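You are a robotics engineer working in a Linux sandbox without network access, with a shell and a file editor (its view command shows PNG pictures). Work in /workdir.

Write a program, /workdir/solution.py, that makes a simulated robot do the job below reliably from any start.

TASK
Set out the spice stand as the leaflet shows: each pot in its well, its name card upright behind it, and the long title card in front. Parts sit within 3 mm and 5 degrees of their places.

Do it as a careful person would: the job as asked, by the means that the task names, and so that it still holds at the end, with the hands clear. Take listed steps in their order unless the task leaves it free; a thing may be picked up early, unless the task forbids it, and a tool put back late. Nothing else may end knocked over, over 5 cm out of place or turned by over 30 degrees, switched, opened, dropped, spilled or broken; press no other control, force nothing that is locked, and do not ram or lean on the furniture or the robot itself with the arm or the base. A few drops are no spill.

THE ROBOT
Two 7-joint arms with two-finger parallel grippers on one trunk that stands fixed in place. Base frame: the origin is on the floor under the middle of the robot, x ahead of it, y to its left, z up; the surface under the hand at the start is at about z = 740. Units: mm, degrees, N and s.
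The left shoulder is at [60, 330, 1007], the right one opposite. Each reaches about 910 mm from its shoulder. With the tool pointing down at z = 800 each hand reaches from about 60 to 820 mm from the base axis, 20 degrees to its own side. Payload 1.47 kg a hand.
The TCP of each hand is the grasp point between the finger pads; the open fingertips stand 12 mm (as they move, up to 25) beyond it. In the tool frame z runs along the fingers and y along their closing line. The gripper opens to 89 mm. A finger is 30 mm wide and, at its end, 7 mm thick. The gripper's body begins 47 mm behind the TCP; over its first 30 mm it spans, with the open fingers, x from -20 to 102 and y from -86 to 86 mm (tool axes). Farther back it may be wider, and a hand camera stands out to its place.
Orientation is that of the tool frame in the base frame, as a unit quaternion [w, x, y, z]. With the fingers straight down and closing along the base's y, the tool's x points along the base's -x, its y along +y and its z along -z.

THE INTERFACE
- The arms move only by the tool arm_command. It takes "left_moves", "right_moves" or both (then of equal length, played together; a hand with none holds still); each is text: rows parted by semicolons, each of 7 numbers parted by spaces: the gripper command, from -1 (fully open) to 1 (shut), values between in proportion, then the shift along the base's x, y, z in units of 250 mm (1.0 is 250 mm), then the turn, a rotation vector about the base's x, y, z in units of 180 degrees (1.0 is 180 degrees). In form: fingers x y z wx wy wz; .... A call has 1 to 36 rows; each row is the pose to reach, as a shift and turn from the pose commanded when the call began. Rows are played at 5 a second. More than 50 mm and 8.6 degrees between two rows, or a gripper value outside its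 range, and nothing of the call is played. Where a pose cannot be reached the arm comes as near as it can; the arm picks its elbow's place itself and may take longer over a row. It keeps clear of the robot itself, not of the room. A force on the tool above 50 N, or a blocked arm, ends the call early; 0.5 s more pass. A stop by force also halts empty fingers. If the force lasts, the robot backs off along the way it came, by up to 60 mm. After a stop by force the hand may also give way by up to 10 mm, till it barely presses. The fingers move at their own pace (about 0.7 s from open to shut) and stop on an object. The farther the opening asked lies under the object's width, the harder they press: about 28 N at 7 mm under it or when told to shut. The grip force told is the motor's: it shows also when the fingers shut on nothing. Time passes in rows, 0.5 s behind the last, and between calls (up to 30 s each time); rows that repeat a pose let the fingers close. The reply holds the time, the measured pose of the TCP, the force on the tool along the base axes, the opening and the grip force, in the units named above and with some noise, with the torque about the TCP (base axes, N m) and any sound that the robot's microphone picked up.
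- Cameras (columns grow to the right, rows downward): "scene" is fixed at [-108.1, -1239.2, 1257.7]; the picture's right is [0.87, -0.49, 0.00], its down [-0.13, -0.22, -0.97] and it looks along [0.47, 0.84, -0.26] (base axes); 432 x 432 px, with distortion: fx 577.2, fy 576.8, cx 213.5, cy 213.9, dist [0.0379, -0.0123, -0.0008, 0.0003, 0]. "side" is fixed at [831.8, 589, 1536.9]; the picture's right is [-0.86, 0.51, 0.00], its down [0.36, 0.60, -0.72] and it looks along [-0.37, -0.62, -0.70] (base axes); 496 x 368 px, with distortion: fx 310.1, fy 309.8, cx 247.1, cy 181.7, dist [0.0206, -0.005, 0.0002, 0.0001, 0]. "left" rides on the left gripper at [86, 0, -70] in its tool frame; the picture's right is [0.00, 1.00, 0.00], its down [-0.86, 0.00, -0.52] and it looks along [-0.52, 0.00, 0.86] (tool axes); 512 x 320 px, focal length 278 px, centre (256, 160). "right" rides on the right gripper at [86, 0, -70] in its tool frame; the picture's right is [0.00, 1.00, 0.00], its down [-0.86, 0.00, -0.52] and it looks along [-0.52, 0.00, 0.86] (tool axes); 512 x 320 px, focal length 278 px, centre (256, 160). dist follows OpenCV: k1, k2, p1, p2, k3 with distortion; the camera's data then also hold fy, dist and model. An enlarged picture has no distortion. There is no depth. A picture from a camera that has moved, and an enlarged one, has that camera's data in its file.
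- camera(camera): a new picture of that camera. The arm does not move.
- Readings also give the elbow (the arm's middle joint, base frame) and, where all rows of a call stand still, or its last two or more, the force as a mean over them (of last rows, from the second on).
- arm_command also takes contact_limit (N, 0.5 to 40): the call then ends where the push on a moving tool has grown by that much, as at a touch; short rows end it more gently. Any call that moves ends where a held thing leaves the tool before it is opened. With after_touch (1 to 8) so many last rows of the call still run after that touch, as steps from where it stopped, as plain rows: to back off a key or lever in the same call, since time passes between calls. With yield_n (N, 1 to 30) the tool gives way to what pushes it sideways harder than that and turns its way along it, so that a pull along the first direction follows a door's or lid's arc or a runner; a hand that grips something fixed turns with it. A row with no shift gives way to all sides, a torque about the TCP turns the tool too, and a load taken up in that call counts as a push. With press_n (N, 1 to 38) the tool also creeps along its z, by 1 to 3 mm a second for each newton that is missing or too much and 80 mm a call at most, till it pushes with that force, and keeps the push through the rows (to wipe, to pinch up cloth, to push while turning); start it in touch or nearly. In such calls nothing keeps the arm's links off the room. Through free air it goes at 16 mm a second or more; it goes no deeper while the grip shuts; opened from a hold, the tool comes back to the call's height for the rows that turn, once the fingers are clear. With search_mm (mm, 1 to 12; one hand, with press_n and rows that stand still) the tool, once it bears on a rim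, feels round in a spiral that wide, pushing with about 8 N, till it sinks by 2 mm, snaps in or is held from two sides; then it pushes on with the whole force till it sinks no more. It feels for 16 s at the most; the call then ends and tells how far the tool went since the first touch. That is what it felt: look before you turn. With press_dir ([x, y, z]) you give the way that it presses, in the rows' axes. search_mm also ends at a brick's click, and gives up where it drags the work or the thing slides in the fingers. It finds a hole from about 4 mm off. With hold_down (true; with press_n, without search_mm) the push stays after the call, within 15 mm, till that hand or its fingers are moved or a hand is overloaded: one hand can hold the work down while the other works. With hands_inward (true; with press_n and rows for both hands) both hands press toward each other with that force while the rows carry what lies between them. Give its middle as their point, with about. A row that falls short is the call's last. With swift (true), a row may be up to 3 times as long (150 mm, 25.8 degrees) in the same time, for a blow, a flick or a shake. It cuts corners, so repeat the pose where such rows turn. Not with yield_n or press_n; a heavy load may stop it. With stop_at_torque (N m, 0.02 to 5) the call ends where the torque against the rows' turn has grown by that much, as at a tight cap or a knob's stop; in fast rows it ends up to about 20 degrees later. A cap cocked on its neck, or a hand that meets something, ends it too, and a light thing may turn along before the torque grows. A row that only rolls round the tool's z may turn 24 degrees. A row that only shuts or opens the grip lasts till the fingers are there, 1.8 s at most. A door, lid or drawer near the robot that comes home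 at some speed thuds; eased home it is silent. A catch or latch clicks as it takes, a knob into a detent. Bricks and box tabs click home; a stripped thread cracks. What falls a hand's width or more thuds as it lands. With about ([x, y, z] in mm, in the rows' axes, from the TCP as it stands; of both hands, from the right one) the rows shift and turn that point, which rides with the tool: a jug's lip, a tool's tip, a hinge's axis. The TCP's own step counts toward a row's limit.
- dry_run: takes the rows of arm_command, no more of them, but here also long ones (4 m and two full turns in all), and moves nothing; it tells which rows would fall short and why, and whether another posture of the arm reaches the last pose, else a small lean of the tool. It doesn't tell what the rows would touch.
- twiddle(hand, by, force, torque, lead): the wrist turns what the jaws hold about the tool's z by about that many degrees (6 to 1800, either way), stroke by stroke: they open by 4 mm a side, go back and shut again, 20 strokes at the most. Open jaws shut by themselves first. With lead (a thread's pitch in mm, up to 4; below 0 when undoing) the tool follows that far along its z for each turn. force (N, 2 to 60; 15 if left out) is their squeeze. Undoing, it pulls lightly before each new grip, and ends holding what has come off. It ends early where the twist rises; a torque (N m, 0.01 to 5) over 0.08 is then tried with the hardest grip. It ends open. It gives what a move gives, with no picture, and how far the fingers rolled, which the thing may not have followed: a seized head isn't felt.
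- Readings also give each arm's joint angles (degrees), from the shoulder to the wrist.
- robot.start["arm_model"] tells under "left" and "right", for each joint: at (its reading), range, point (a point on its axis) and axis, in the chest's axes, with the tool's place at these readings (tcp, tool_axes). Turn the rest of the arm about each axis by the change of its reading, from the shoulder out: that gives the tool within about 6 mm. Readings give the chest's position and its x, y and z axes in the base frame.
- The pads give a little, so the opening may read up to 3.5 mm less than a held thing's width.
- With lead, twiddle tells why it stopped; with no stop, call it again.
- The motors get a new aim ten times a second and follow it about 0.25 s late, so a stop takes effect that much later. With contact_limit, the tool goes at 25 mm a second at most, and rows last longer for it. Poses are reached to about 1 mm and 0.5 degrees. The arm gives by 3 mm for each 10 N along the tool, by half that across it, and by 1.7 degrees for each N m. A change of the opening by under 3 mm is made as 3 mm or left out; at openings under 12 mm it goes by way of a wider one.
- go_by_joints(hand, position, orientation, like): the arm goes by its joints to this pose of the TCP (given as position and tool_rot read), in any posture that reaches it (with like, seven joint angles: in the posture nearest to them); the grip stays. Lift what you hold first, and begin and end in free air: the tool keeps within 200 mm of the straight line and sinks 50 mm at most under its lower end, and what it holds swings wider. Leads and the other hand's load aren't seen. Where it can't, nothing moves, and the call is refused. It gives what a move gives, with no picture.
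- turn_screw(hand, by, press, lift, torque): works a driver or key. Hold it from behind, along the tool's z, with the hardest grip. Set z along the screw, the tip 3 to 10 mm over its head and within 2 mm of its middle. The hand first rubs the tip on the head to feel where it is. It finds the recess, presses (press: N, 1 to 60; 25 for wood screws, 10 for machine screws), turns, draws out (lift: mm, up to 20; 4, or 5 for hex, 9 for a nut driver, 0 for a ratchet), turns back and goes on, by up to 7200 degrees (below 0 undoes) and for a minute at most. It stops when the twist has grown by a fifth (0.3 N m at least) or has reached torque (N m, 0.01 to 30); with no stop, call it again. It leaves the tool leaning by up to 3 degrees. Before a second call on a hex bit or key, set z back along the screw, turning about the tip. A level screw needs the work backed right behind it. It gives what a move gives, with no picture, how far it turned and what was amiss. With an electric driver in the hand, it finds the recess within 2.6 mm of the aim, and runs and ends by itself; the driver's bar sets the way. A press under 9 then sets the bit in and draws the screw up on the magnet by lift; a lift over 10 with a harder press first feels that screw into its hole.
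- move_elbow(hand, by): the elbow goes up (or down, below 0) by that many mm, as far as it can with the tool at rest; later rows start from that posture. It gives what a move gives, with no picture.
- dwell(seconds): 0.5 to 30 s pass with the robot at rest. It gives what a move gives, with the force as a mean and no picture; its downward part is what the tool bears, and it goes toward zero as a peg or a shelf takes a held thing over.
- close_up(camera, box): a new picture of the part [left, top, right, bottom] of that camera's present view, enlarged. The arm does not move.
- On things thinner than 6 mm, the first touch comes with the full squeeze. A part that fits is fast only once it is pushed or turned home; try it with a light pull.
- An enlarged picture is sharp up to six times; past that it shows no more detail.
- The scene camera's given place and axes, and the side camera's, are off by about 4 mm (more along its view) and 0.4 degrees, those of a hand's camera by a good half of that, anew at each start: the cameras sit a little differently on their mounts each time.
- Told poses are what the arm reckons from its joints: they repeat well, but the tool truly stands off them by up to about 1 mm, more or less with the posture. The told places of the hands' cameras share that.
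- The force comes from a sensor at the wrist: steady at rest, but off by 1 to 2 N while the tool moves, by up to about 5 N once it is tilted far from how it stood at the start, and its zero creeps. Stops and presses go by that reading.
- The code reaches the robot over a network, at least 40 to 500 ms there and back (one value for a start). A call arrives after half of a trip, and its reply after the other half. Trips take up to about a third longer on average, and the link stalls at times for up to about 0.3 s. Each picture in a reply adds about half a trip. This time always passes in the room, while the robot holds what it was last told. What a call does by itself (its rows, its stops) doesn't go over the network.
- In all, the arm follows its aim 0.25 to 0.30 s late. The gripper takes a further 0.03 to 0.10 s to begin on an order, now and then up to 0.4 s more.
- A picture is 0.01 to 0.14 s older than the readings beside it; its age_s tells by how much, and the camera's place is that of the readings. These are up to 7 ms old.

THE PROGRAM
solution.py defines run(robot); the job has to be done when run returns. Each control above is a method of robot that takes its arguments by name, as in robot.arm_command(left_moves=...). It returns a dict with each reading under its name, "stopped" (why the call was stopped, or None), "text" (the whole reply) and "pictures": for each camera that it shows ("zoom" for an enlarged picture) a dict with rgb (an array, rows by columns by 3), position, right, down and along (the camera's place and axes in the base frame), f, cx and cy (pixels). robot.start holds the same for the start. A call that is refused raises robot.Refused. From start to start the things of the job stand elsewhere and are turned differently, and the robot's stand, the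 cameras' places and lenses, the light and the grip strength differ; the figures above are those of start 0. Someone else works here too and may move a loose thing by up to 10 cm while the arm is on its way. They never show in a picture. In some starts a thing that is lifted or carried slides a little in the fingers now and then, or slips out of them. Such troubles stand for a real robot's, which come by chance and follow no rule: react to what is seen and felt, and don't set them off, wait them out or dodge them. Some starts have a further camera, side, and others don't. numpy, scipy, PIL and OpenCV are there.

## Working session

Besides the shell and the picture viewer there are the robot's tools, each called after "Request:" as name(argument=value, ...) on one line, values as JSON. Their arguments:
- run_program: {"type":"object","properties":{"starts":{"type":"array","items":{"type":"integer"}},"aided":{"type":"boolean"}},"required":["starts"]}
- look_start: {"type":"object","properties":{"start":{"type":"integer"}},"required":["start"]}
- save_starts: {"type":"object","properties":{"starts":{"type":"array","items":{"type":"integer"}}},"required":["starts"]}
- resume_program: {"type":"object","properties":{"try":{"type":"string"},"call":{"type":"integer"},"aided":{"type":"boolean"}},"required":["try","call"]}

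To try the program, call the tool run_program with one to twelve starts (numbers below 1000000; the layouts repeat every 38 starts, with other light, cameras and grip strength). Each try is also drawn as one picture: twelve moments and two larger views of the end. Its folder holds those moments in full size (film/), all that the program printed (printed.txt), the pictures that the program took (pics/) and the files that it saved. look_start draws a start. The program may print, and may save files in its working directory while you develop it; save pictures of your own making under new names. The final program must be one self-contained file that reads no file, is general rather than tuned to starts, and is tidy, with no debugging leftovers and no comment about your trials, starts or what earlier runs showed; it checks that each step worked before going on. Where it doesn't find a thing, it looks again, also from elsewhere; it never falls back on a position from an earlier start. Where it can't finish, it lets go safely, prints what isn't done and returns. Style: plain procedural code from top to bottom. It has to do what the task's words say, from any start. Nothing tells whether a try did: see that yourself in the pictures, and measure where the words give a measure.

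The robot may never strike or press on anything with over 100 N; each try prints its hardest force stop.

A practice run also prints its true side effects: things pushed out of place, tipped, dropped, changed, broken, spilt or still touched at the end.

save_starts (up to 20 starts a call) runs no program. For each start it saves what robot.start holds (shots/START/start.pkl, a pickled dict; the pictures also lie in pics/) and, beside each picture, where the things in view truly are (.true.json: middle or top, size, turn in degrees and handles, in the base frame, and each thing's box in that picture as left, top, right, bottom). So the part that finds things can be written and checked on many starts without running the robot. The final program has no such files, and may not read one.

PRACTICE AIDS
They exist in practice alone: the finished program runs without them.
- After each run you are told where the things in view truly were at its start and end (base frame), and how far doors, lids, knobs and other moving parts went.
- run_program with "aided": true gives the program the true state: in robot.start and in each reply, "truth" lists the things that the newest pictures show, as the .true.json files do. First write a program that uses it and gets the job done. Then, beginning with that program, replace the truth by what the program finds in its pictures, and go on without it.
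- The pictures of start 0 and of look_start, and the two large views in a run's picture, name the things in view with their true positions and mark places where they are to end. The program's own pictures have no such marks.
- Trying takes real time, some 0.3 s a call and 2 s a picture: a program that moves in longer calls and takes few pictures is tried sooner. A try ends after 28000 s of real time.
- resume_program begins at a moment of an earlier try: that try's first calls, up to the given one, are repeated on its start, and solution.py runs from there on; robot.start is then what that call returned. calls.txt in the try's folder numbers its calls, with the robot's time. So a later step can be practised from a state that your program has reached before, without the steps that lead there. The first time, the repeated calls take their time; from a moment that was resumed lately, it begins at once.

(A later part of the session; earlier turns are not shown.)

```bash
cd /workdir && ls && wc -l src/*.py && cat src/a_model.py src/b_vision.py
```

```text
__pycache__
build.sh
core.py
dims.py
dv.py
ed.py
efit.py
kin.py
lib0.py
lib1.py
mont.py
pics
prog.py
rect.py
runs
shots
solution.py
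src
start0
t1.py
t2.py
t3.py
t4.py
tools_truth.py
v
  195 src/a_model.py
  153 src/b_vision.py
  162 src/c_motion.py
  137 src/d_find.py
  316 src/e_work.py
   55 src/z_dev.py
 1018 total
"""Set out the spice stand as its leaflet shows.

The left hand sets the pots. The right hand sets the cards while the left
hand's camera watches them. Poses are 4 x 4 matrices in the base frame, in mm.
"""
import itertools

import cv2
import numpy as np
from numpy.linalg import inv, norm
from scipy.optimize import least_squares, linear_sum_assignment
from scipy.spatial.transform import Rotation

# ------------------------------------------------------------------ the job

# The leaflet's rows, from left to right as seen from the stand's front.
BACK_ROW = ("salt", "pepper", "sumac")
FRONT_ROW = ("paprika", "turmeric", "oregano")
COLOURS = {"salt": (180, 175, 170), "pepper": (62, 60, 58), "sumac": (105, 65, 115),
           "paprika": (155, 62, 55), "turmeric": (175, 142, 55), "oregano": (78, 118, 68),
           "title": (55, 90, 135)}
POTS = [spice + " pot" for spice in BACK_ROW + FRONT_ROW]
CARDS = [spice + " card" for spice in BACK_ROW + FRONT_ROW] + ["title card"]
STEPS = POTS[:3] + CARDS[:3] + POTS[3:] + CARDS[3:]

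# A thing's frame: origin under its middle, x to the right, y to the back, z up.
TABLE = 740.0
BOARD = 12.0
TIERS = ((-96, -74, 19), (-74, 11, 30), (11, 96, 56))  # front, back, height
WELLS = [(x, y, z) for y, z in ((42, 56), (-43, 30)) for x in (-74, 0, 74)]
SLOTS = [(x, y + 39, z) for x, y, z in WELLS] + [(0, -87, 19)]
RACK_SLOTS = [(x, y, 24) for y in (80, 0) for x in (-72, 0, 72)] + [(0, -80, 24)]
DEPTH = 13.0  # of wells and slots
POT_RADIUS, POT_HEIGHT = 22.5, 38.0
CARD_SIZE = {name: (150, 38) if name == "title card" else (50, 66) for name in CARDS}
CARD_THICKNESS = 2.3

SHOULDER = {"left": np.array([60.0, 330.0, 1007.0]), "right": np.array([60.0, -330.0, 1007.0])}
FULLY_OPEN = 88.8

ROBOT = {}    # the robot and its last readings
AIM = {}      # the pose that each hand was last sent to
OPENING = {}  # the opening that each hand was last asked for
MOUNT = {}    # how each hand's camera truly sits, from where it is said to
POSE = {}     # where each thing was last seen
CARRIER = {}  # what a thing rides on: the stand, the rack or a hand


class Trouble(Exception):
    """A step did not go as it should."""


# ----------------------------------------------------------------- geometry

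def at(x=0.0, y=0.0, z=0.0, rx=0.0, ry=0.0, rz=0.0):
    """A pose from a shift and a rotation vector in degrees."""
    pose = np.eye(4)
    pose[:3, :3] = cv2.Rodrigues(np.radians([float(rx), ry, rz]))[0]
    pose[:3, 3] = x, y, z
    return pose


def parts(pose):
    """The six numbers from which at() makes this pose."""
    return np.r_[pose[:3, 3], Rotation.from_matrix(pose[:3, :3]).as_rotvec(degrees=True)]


def heading(vector):
    return np.degrees(np.arctan2(vector[1], vector[0]))


def placed(pose, points):
    return np.asarray(points, float) @ pose[:3, :3].T + pose[:3, 3]


def placed_edges(pose, edges):
    return np.c_[placed(pose, edges[:, :3]), edges[:, 3:] @ pose[:3, :3].T]


def line(a, b, spacing=3.0):
    """Edge samples (point, tangent) between two corners."""
    a, b = np.array(a, float), np.array(b, float)
    length = norm(b - a)
    steps = np.linspace(1.2, length - 1.2, max(3, int(length / spacing)))
    return np.c_[a + np.outer(steps / length, b - a), np.tile((b - a) / length, (len(steps), 1))]


def rectangle(x, y, z, half_x, half_y, spacing=3.0):
    corners = [(x + i * half_x, y + j * half_y, z) for i, j in ((-1, -1), (1, -1), (1, 1), (-1, 1))]
    return np.vstack([line(corners[k - 1], corners[k], spacing) for k in range(4)])


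def circle(x, y, z, radius, count=40):
    c, s = np.cos(np.arange(count) * 2 * np.pi / count), np.sin(np.arange(count) * 2 * np.pi / count)
    return np.c_[x + radius * c, y + radius * s, z + 0 * c, -s, c, 0 * c]


def block(xs, ys, zs, turn=0.0):
    """A box, as its pose and half sizes, from its limits."""
    limits = np.array([xs, ys, zs], float)
    return at(rz=turn) @ at(*limits.mean(1)), np.abs(np.diff(limits)[:, 0]) / 2


def build_shapes():
    """The edges that each thing shows, and the boxes that it fills."""
    edges, boxes = {}, {}
    stand = [line((-111, 96, 56), (111, 96, 56), 4)]
    for front, back, z in TIERS:
        stand += [line((-111, front, z), (111, front, z), 4)]
        stand += [line((x, front, z), (x, back, z)) for x in (-111, 111)]
    for x, y, z in WELLS:
        stand += [circle(x, y, z, 25.5), circle(x, y, z - 2, 23.5)]
    stand += [rectangle(*slot, CARD_SIZE[name][0] / 2 + 1.3, 3.2) for slot, name in zip(SLOTS, CARDS)]
    edges["stand"] = np.vstack(stand)
    boxes["stand"] = [block((-111, 111), (front, back), (0, z)) for front, back, z in TIERS]

    rack = [rectangle(0, y, 24, 108, 9) for y in (-80, 0, 80)] + [rectangle(0, 0, BOARD, 110, 120, 6)]
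    rack += [rectangle(*slot, CARD_SIZE[name][0] / 2 + 1.3, 3) for slot, name in zip(RACK_SLOTS, CARDS)]
    edges["rack"] = np.vstack(rack)
    boxes["rack"] = [block((-110, 110), (-120, 120), (0, BOARD))]
    boxes["rack"] += [block((-108, 108), (y - 9, y + 9), (BOARD, 24)) for y in (-80, 0, 80)]

    edges["pot board"] = rectangle(0, 0, BOARD, 85, 120)
    boxes["pot board"] = [block((-85, 85), (-120, 120), (0, BOARD))]

    for name in POTS:
        edges[name] = np.vstack([circle(0, 0, POT_HEIGHT - 1, POT_RADIUS), circle(0, 0, POT_HEIGHT, 19.5),
                                 circle(0, 0, 1.7, POT_RADIUS)])
        boxes[name] = [block((-21.5, 21.5), (-5.8, 5.8), (0, POT_HEIGHT), turn) for turn in range(0, 180, 30)]
    for name, (length, height) in CARD_SIZE.items():
        faces = [rectangle(0, height / 2, z * CARD_THICKNESS / 2, length / 2, height / 2, 2) for z in (-1, 1)]
        edges[name] = placed_edges(at(rx=90), np.vstack(faces))
        boxes[name] = [block((-length / 2, length / 2), (-CARD_THICKNESS / 2, CARD_THICKNESS / 2), (0, height))]
    return edges, boxes


EDGES, BOXES = build_shapes()
SEAT = {name: at(x, y, z - DEPTH) for name, (x, y, z) in zip(POTS + CARDS, WELLS + SLOTS)}
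DOWN = at(ry=180)


def fingertip(width):
    """How far the fingertips stand beyond the TCP at this opening."""
    return np.interp(width, (30, 45, 62, 75, FULLY_OPEN), (24.4, 23.3, 21, 17.5, 12))


def hand_boxes(width):
    """The fingers, the gripper's body, the wrist and the camera, in the tool frame."""
    tip, gap = fingertip(width), width / 2
    boxes = []
    for side in (-1, 1):
        boxes += [block((-15, 15), (side * gap, side * (gap + 7)), (tip - 42, tip)),
                  block((-15, 15), (side * gap, side * (gap + 13)), (tip - 42, tip - 9)),
                  block((-15, 15), (side * gap, side * (gap + 20)), (-47, tip - 42)),
                  block((-12, 12), (side * gap, side * (55 + 0.7 * gap)), (-77, tip - 58))]
    return boxes + [block((-20, 20), (-55, 55), (-77, -47)), block((-42, 42), (-55, 55), (-290, -77)),
                    block((42, 102), (-24, 24), (-110, -47))]


def things(*leave_out):
    """The boxes of all known things, in the base frame."""
    return [(POSE[name] @ pose, half) for name in BOXES if name in POSE and name not in leave_out
            for pose, half in BOXES[name]]


def in_boxes(points, boxes):
    """The points in each box's own frame, and the boxes' half sizes."""
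    poses, halves = (np.array(column) for column in zip(*boxes))
    return (np.atleast_2d(points) - poses[:, None, :3, 3]) @ poses[:, :3, :3], halves[:, None]


def hidden(points, eye, boxes, margin):
    """Which points have a box between them and the eye."""
    start, half = in_boxes(points, boxes)
    ray = in_boxes(eye, boxes)[0] - start + 1e-9
    a, b = (-half - margin - start) / ray, (half + margin - start) / ray
    enter, leave = np.minimum(a, b).max(2).clip(0), np.maximum(a, b).min(2)
    return ((enter < leave) & (leave < 1)).any(0)


def skin(boxes, spacing=9.0):
    """Points along the edges of the boxes."""
    points = []
    for pose, half in boxes:
        axes = [np.linspace(-h, h, min(12, 2 + int(2 * h / spacing))) for h in half]
        grid = np.array(list(itertools.product(*axes)))
        points.append(placed(pose, grid[(np.abs(grid) > half - 1e-6).sum(1) >= 2]))
    return np.vstack(points)


def clearance(points, boxes):
    """The least distance from the points to the boxes; negative inside one."""
    local, half = in_boxes(points, boxes)
    outside = np.abs(local) - half
    return (norm(outside.clip(0), axis=2) + outside.max(2).clip(None, 0)).min()


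# ------------------------------------------------------------------- vision

def make_view(picture, hand, hands):
    """A picture with its camera's pose; hands are the boxes that may block it."""
    u, _, v = np.linalg.svd(np.array([picture["right"], picture["down"], picture["along"]]).T)
    pose = at(*picture["position"])
    pose[:3, :3] = u @ v
    image = cv2.GaussianBlur(np.log(np.asarray(picture["rgb"], np.float32) + 25), (0, 0), 0.8)
    return {"hand": hand, "pose": pose, "image": image, "hands": hands, "f": picture["f"],
            "centre": np.array([picture["cx"], picture["cy"]]), "size": np.array(image.shape[1::-1])}


def camera_pose(view):
    return view["pose"] @ MOUNT[view["hand"]]


def pixels(view, camera, points):
    local = (points - camera[:3, 3]) @ camera[:3, :3]
    return local[..., :2] / local[..., 2:].clip(1) * view["f"] + view["centre"]


def sample(view, spots):
    spots = (spots - 0.5).clip(-9, 9999).astype(np.float32)
    return cv2.remap(view["image"], spots[..., 0], spots[..., 1], cv2.INTER_LINEAR,
                     borderMode=cv2.BORDER_REPLICATE)


def in_sight(view, name, pose, points):
    """Which of a thing's points (in its own frame) the view shows."""
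    camera = camera_pose(view)
    points, eye = placed(pose, points), camera[:3, 3]
    spots = pixels(view, camera, points)
    seen = (spots > 4).all(1) & (spots < view["size"] - 4).all(1)
    toward = (eye - points) / norm(eye - points, axis=1)[:, None]
    own = [(pose @ box, half) for box, half in BOXES[name]]
    seen &= ~hidden(points + toward * (4.5 if name == "stand" else 0.3), eye, own, -0.05)
    return seen & ~hidden(points + toward * 3, eye, things(name) + view["hands"], 0.8)


def projected(view, camera, pose, edges):
    """Where edge samples fall in the picture, and their normals there."""
    edges = placed_edges(pose, edges)
    spots = pixels(view, camera, edges[:, :3])
    along = pixels(view, camera, edges[:, :3] + 0.1 * edges[:, 3:]) - spots
    return spots, along[:, ::-1] * (1, -1) / (norm(along, axis=1)[:, None] + 1e-9)


def nearest_edges(view, spots, normals, radius):
    """The offset along each normal to a near, clear edge, and that edge's strength."""
    steps = np.arange(-radius - 1.5, radius + 1.51, 0.5)
    across = spots[:, None] + steps[:, None] * normals[:, None]
    along = normals[:, None, ::-1] * (1, -1)
    profile = sum(sample(view, across + k * along) for k in (-1.5, 0, 1.5)) / 3
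    slope = norm(profile[:, 2:] - profile[:, :-2], axis=2)
    before, here, after, steps = slope[:, :-2], slope[:, 1:-1], slope[:, 2:], steps[2:-2]
    merit = (here >= before) * (here > after) * here.clip(0, 0.15) * np.exp(-(steps / radius) ** 2)
    best = np.arange(len(spots)), merit.argmax(1)
    bend = np.minimum(before - 2 * here + after, -1e-9)[best]
    offset = steps[best[1]] + (0.25 * (before - after)[best] / bend).clip(-0.5, 0.5)
    return offset, here[best] * (merit[best] > 0)


def agreement(view, camera, pose, edges):
    """How well the picture bears out these edges: near 0 by chance, at most 1."""
    spots, normals = projected(view, camera, pose, edges)
    steps = 0.7 * np.stack([normals, normals[:, ::-1] * (1, -1)], 1)
    change = ((sample(view, spots[:, None] + steps) - sample(view, spots[:, None] - steps)) ** 2).sum(2)
    return float(np.mean((change[:, 0] - change[:, 1]) / (change.sum(1) + 0.04 ** 2)))


def fit(view, name, guess, spreads, play=2.5):
    """The thing's pose fitted to the picture's edges, and its agreement.

    spreads tell how far the guess may be off along and about its own axes.
    """
    camera, free = camera_pose(view), np.flatnonzero(spreads)
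    prior, values = np.array(spreads, float)[free] ** -2, np.zeros(6)
    for stage, share in enumerate((1, 0.8, 0.6, 0.4, 0.25, 0, 0)):
        pose = guess @ at(*values)
        if stage in (0, 3):
            edges = EDGES[name][in_sight(view, name, pose, EDGES[name][:, :3])]
        if len(edges) < 20:
            return guess, 0.0
        radius = max(2.0, share * play * view["f"] / norm(pose[:3, 3] - camera[:3, 3]))
        spots, normals = projected(view, camera, pose, edges)
        offsets, strengths = nearest_edges(view, spots, normals, radius)
        weights = (strengths / 0.1).clip(0, 1) * (strengths > 0.015)
        nudged = [pixels(view, camera, placed(guess @ at(*(values + 1e-3 * unit)), edges[:, :3]))
                  for unit in np.eye(6)[free]]
        slopes, step = ((np.array(nudged) - spots) * normals).sum(2) / 1e-3, np.zeros(len(free))
        for _ in range(6):
            weighted = slopes * weights / (1 + ((step @ slopes - offsets) / (radius / 4)) ** 2)
            step = np.linalg.solve(weighted @ slopes.T + np.diag(prior), weighted @ offsets - prior * values[free])
        values[free] += step
    return guess @ at(*values), agreement(view, camera, guess @ at(*values), edges)


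def sweep(view, pose, edges, reach, turns, count=1, cell=1.5):
    """The best matches of the edges when slid in the pose's x-y plane and turned about its z."""
    size = cv2.getOptimalDFTSize(int(2 * (reach + norm(edges[:, :2], axis=1).max()) / cell) + 8)
    x, y = np.meshgrid(*[(np.arange(size) - size // 2) * cell] * 2)
    levels, fields = np.round(edges[:, 2], 1), {}
    for z in np.unique(levels):
        spots = pixels(view, camera_pose(view), placed(pose, np.stack([x, y, z + 0 * x], -1)))
        plan = cv2.GaussianBlur(sample(view, spots), (0, 0), 0.7)
        down, across = np.gradient(plan, axis=(0, 1))
        field = ((across + 1j * down) ** 2).sum(2)
        inside = (spots > 3).all(2) & (spots < view["size"] - 3).all(2)
        fields[z] = np.fft.fft2((inside * field / (np.abs(field) + 0.025 ** 2)).astype(np.complex64))
    best, best_turn = np.full(x.shape, -np.inf), np.zeros(x.shape)
    for turn in turns:
        turned, total = placed_edges(at(rz=turn), edges), 0
        cells = np.round(turned[:, :2] / cell).astype(int)
        for z, field in fields.items():
            stamp, on = np.zeros(x.shape, np.complex64), levels == z
            np.add.at(stamp, (cells[on, 1], cells[on, 0]), -(turned[on, 3] + 1j * turned[on, 4]) ** 2)
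            total = total + field * np.fft.fft2(stamp).conj()
        score = np.fft.ifft2(total).real
        best_turn[score > best] = turn
        best = np.maximum(best, score)
    best[np.hypot(x, y) > reach] = -np.inf
    found = []
    for _ in range(count):
        peak = np.unravel_index(best.argmax(), best.shape)
        found.append(pose @ at(x[peak], y[peak], rz=best_turn[peak]))
        best[np.hypot(x - x[peak], y - y[peak]) < min(12, reach / 4)] = -np.inf
    return found


def best_fit(view, name, guesses, spreads):
    return max((fit(view, name, guess, spreads) for guess in guesses), key=lambda result: result[1])


def colour_misfit(view, name, pose):
    """How far the colour of a pot or card at this pose is from each spice's; None if unseen."""
    if name in POTS:
        points = np.vstack([circle(0, 0, POT_HEIGHT, 20.7), circle(0, 0, 28, POT_RADIUS)])[:, :3]
    else:
        points = np.vstack([EDGES[name][:, :3] * (k, 1, k) + (0, 0, (1 - k) * 0.6 * CARD_SIZE[name][1])
                            for k in (0.88, 0.7)])
    points = points[in_sight(view, name, pose, points)]
    if len(points) < 10:
        return None
    seen = np.median(sample(view, pixels(view, camera_pose(view), placed(pose, points))[None])[0], axis=0)
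    differences = {spice: seen - np.log(np.add(rgb, 25)) for spice, rgb in COLOURS.items()}
    return {spice: norm(d - 0.8 * d.mean()) for spice, d in differences.items()}


def has_colour(view, name, pose):
    misfit = colour_misfit(view, name, pose)
    return misfit is not None and misfit[name.split()[0]] < min(misfit.values()) + 0.05
```

```bash
cd /workdir && cat src/c_motion.py src/d_find.py
```

```text
# ------------------------------------------------------------------- motion

def other(hand):
    return "left" if hand == "right" else "right"


def tool(hand):
    """The measured pose of a hand's TCP."""
    w, x, y, z = ROBOT["readings"][hand + "_tool_rot"]
    pose = at(*ROBOT["readings"][hand + "_position"])
    pose[:3, :3] = Rotation.from_quat([x, y, z, w]).as_matrix()
    return pose


def width(hand):
    return ROBOT["readings"][hand + "_width"]


def solid(hand):
    return [(tool(hand) @ pose, half) for pose, half in hand_boxes(width(hand))]


def load(hand):
    return [name for name, carrier in CARRIER.items() if carrier == hand]


def carry_along(carrier, old, new):
    for name in load(carrier):
        POSE[name] = new @ inv(old) @ POSE[name]


def from_shoulder(hand, pose):
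    """From the shoulder to the wrist, in the base frame and in the tool's."""
    span = pose[:3, 3] - 247 * pose[:3, 2] - SHOULDER[hand]
    return span, span @ pose[:3, :3]


def slack(hand, pose):
    """How far the arm is from full stretch."""
    x, y, z = from_shoulder(hand, pose)[1]
    return 648.8 - np.hypot(z, np.hypot(x, y) - 76)


def roll(hand, pose):
    """The last joint's angle; it cannot pass 0 = 360, where the camera faces the shoulder."""
    return heading(from_shoulder(hand, pose)[1] * (-1, -1, 1)) % 360


def strain(hand, pose):
    """A cost for poses near the end of the arm's reach or of its last joint's travel."""
    spare, turn = slack(hand, pose), 180 - abs(roll(hand, pose) - 180)
    return max(0, 32 - spare) ** 2 / 12 + 20 * max(0, 4 - spare) + max(0, 35 - turn) ** 2 / 10


def eased(hand, pose):
    """The pose, leaned outward as far as is needed to reach it with ease."""
    x, y, _ = pose[:3, 3] - SHOULDER[hand]
    for lean in range(30):
        leaned = at(*pose[:3, 3], *np.array([y, -x, 0]) * lean / np.hypot(x, y)) @ at(*-pose[:3, 3]) @ pose
        if slack(hand, leaned) >= 14:
            break
    return leaned


def path(hand, start, goal, step):
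    """Poses along the straight way to the goal, turning the way that the last joint allows."""
    axis = np.cross(start[:3, 2], goal[:3, 2])
    swing = axis / (norm(axis) + 1e-12) * np.degrees(np.arctan2(norm(axis), start[:3, 2] @ goal[:3, 2]))
    twist = heading((inv(at(0, 0, 0, *swing) @ start) @ goal)[:, 0])
    first = roll(hand, start)
    measured = 180 + ROBOT["readings"][hand + "_joint angles"][6] * (1 if hand == "left" else -1)
    if abs(measured - first) > 330:
        first += 360 * np.sign(measured - first)
    wanted = first - roll(hand, goal) + heading(from_shoulder(hand, start)[0]) - heading(from_shoulder(hand, goal)[0])
    twist += 360 * round((wanted - twist) / 360)
    shift = goal[:3, 3] - start[:3, 3]
    count = int(np.ceil(max(1, norm(shift) / step, (abs(twist) + norm(swing)) / min(8, step / 3))))
    return [at(*(start[:3, 3] + k * shift), *k * swing) @ at(*-start[:3, 3]) @ start @ at(rz=k * twist)
            for k in np.arange(1, count + 1) / count]


def move(hand, *goals, opening=None, step=35, still=1, limit=None):
    """Go straight from goal to goal. With a force limit, returns whether the hand touched."""
    OPENING[hand] = OPENING[hand] if opening is None else opening
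    poses, fingers = [], np.clip(1 - 2 * OPENING[hand] / FULLY_OPEN, -1, 1)
    for start, goal in zip((AIM[hand],) + goals, goals):
        poses += poses[-1:] + path(hand, start, goal, step)
    poses += (poses[-1:] or [AIM[hand]]) * still
    while poses:
        now, poses, before = poses[:30], poses[30:], tool(hand)
        rows = [np.r_[fingers, (pose - AIM[hand])[:3, 3] / 250, parts(pose @ inv(AIM[hand]))[3:] / 180] for pose in now]
        arguments = {hand + "_moves": ";".join(" ".join("%.6f" % value for value in row) for row in rows)}
        if limit:
            arguments["contact_limit"] = limit
        ROBOT["readings"] = ROBOT["robot"].arm_command(**arguments)
        carry_along(hand, before, tool(hand))
        stopped, miss = ROBOT["readings"]["stopped"], parts(inv(now[-1]) @ tool(hand))
        if not stopped and norm(miss[:3]) < 8 and norm(miss[3:]) < 4:
            AIM[hand] = now[-1]
            if still > 1 and not poses and not limit:  # keeps the tally of aims from drifting off
                AIM[hand] = now[-1] @ at(*0.2 * miss.clip(-1, 1))
            continue
        AIM[hand] = tool(hand)
        if stopped and limit:
            return True
        raise Trouble("the %s arm was stopped: %s" % (hand, stopped or "it fell short"))
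    return False


def set_fingers(hand, opening):
    move(hand, opening=opening, still=3)


def raised(pose, by):
    return at(z=by) @ pose


def travel(hand, goal, opening=None, still=3):
    """Go to the goal, over everything that stands between, and no higher than that."""
    start, widest = AIM[hand], max(width(hand), opening or 0)
    points = skin(hand_boxes(widest) + [(inv(tool(hand)) @ POSE[name] @ pose, half)
                                        for name in load(hand) for pose, half in BOXES[name]])
    obstacles = things(*load(hand)) + [block((0, 1200), (-900, 900), (0, TABLE))]
    if norm(parts(inv(start) @ goal)) < 1.5 and opening in (None, OPENING[hand]):
        return
    for height in np.arange(min(start[2, 3], goal[2, 3]), 1200, 8):
        first, last = (eased(hand, raised(pose, max(0, height - pose[2, 3]))) for pose in (start, goal))
        if all(clearance(placed(pose, points), obstacles) > 12 for pose in [first] + path(hand, first, last, 15)):
            break
    if first[2, 3] > start[2, 3] + 1:
        move(hand, first, step=20, still=0)
    move(hand, last, opening=opening, step=25 if load(hand) else 40, still=still if last[2, 3] < goal[2, 3] + 1 else 0)
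    if not np.allclose(last, goal, atol=0.01):
        move(hand, goal, step=15, still=still)


def park(hand):
    side = 1 if hand == "left" else -1
    travel(hand, at(400, 400 * side, 1020, rz=45 * side) @ DOWN, still=1)


def viewpoint(hand, target, bearing, slant, distance):
    """A hand's pose, in easy reach, whose camera has the target in view above the fingertips."""
    pose = at(*target, rz=bearing) @ at(ry=-slant) @ at(z=distance, ry=21) @ DOWN @ at(-86, 0, 70)
    inward = (SHOULDER[hand] - pose[:3, 3]) * (1, 1, 0)
    while slack(hand, pose) < 35 and pose[0, 3] > 250:
        pose = at(*5 * inward / norm(inward)) @ pose
    return pose


def take_view(hand, point=None, span=None):
    """A new picture of a hand's camera; with a point, enlarged to span mm around it."""
    blockers = solid("left") + solid("right")
    if point is None:
        return make_view(ROBOT["robot"].camera(camera=hand)["pictures"][hand], hand, blockers)
    local = placed(inv(tool(hand) @ at(86, 0, -70) @ at(ry=-31.2) @ at(rz=90)), point)
    size = np.array([8, 5]) * int(np.clip(span * 278 / local[2] / 8, 12, 64))
    corner = (local[:2] / local[2] * 278 + (256, 160) - size / 2).clip(0, (512, 320) - size).astype(int)
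    reply = ROBOT["robot"].close_up(camera=hand, box=[*corner.tolist(), *(corner + size).tolist()])
    return make_view(reply["pictures"]["zoom"], hand, blockers)


# ----------------------------------------------------------- finding things

FLAT = (9, 9, 0, 0, 0, 5)  # spreads for a thing that stands on the table
UPRIGHT = (9, 9, 0, 0, 0, 0)  # the same for a round one
SURE = 0.62  # the least agreement at which a thing counts as seen


def note(name, pose):
    """Record where a thing is, with all that rides on it."""
    carry_along(name, POSE.get(name, pose), pose)
    POSE[name] = pose


def overviews(hand, around):
    """Views of the table, first at a spot and then about it, each with the place that it shows."""
    for dx, dy in ((0, 0), (0, 130), (0, -130), (-130, 0), (60, 0)):
        spot = at(around[0] + dx, around[1] + dy, TABLE)
        bearings = np.arange(0, 70, 5) * (1 if hand == "left" else -1)
        poses = [viewpoint(hand, spot[:3, 3], bearing, 33, 400) for bearing in bearings]
        travel(hand, next((pose for pose in poses if strain(hand, pose) < 3), poses[-1]),
               None if load(hand) else FULLY_OPEN)
        yield take_view(hand), spot


def follow(view, name):
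    """Find the stand or the rack again near where it was; returns whether it is there."""
    guesses = [POSE[name]] + sweep(view, POSE[name], EDGES[name], 10, (-2, 0, 2))
    pose, quality = best_fit(view, name, guesses, FLAT)
    if quality > SURE:
        note(name, pose)
    return quality > SURE


def find_stand(hand, around):
    for view, spot in overviews(hand, around):
        pose, quality = best_fit(view, "stand", sweep(view, spot, EDGES["stand"], 220, range(0, 360, 2), 3, 2), FLAT)
        if quality > 0.75 or (quality > SURE and load("stand")):
            note("stand", pose)
            return view
    raise Trouble("the stand was not found")


def calibrate(hand, around):
    """Find the stand, and from three sides of it how the hand's camera sits on its mount."""
    side = 1 if hand == "left" else -1
    for _ in range(3):
        views = [find_stand(hand, around)]
        stand = POSE["stand"]
        for bearing in (80 * side, -95 * side):
            travel(hand, viewpoint(hand, placed(stand, (0, 0, 35)), bearing, 21, 240))
            views.append(take_view(hand))
        seen = [best_fit(view, "stand", sweep(view, stand, EDGES["stand"], 16, (-1, 0, 1), 2), (9, 9, 5, 1, 1, 3))
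                for view in views]

        def misfit(values):
            truly = inv(stand @ at(values[6], values[7], rz=values[8]))
            each = [parts(truly @ view["pose"] @ at(*values[:6]) @ inv(camera_pose(view)) @ pose)
                    for view, (pose, _) in zip(views, seen)]
            return np.r_[(each / np.repeat((0.4, 0.1), 3)).ravel(), values[:6] / np.repeat((2.5, 0.22), 3)]

        result = least_squares(misfit, np.zeros(9))
        if min(quality for _, quality in seen) > SURE and np.abs(result.fun).max() < 6:
            MOUNT[hand] = at(*result.x[:6])
            note("stand", stand @ at(result.x[6], result.x[7], rz=result.x[8]))
            return
    raise Trouble("the views of the stand do not agree")


def spot_pots(view, spot, names, reach):
    """Look for these pots standing on their board or on the table; returns the poses found."""
    rim, found = EDGES[POTS[0]][EDGES[POTS[0]][:, 2] > 30], []
    known = {name: POSE.pop(name) for name in names if name in POSE}
    for height in (BOARD, 0):
        for guess in sweep(view, at(spot[0, 3], spot[1, 3], TABLE + height), rim, reach, [0], 14):
            if clearance(placed(guess, (0, 0, 15)), things("pot board")) > 15:
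                found.append(fit(view, names[0], guess, UPRIGHT))
    POSE.update(known)
    poses = []
    for pose, quality in sorted(found, key=lambda result: -result[1]):
        if quality > SURE and all(norm(pose[:2, 3] - kept[:2, 3]) > 40 for kept in poses):
            poses.append(pose)
    for name in known:
        del POSE[name]
    misfits = [colour_misfit(view, names[0], pose) for pose in poses]
    POSE.update(known)
    costs = np.array([[misfit[name.split()[0]] - min(misfit.values()) if misfit else 1 for misfit in misfits]
                      for name in names])
    return {names[i]: poses[j] for i, j in zip(*linear_sum_assignment(costs)) if costs[i, j] < 0.12}


def find_pots(around):
    """Find all pots that are not yet in the stand."""
    missing = [name for name in POTS if name not in CARRIER]
    for view, spot in overviews("left", around):
        found = spot_pots(view, spot, missing, 260)
        POSE.update(found)
        missing = [name for name in missing if name not in found]
        if "pot board" not in POSE and len(found) == len(POTS):
            middle = at(*np.mean([pose[:2, 3] for pose in found.values()], axis=0), TABLE)
            guesses = sweep(view, middle, EDGES["pot board"], 60, np.arange(0, 180, 1.5), 3, 2)
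            pose, quality = best_fit(view, "pot board", guesses, FLAT)
            if quality > 0.4:
                POSE["pot board"] = pose
        if not missing:
            break
    return missing


def find_cards(around):
    """Find the rack, and which card stands in which of its slots."""
    for view, spot in overviews("right", around):
        waiting = [name for name in CARDS if CARRIER.get(name, "rack") == "rack"]
        slots = [at(x, y, BOARD) for x, y, _ in RACK_SLOTS]
        tops = [placed_edges(slot, EDGES[name][EDGES[name][:, 2] > CARD_SIZE[name][1] - 0.1])
                for slot, name in zip(slots, CARDS)]
        guess, = sweep(view, spot, np.vstack([EDGES["rack"]] + tops), 220, range(0, 360, 2), 1, 2)
        note("rack", guess)
        for name in waiting:
            if name not in POSE:
                POSE[name], CARRIER[name] = guess @ slots[CARDS.index(name)], "rack"
        if not follow(view, "rack"):
            continue
        for name in waiting:
            del POSE[name]
        costs = np.ones((len(waiting), len(slots)))
        for j, (slot, shape) in enumerate(zip(slots, CARDS)):
            misfit = colour_misfit(view, shape, POSE["rack"] @ slot)
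            for i, name in enumerate(waiting):
                if misfit and CARD_SIZE[name] == CARD_SIZE[shape]:
                    costs[i, j] = misfit[name.split()[0]] - min(misfit.values())
        pairs = list(zip(*linear_sum_assignment(costs)))
        POSE.update({waiting[i]: POSE["rack"] @ slots[j] for i, j in pairs})
        if all(costs[pair] < 0.12 for pair in pairs):
            return
    raise Trouble("the cards were not all found in their rack")
```

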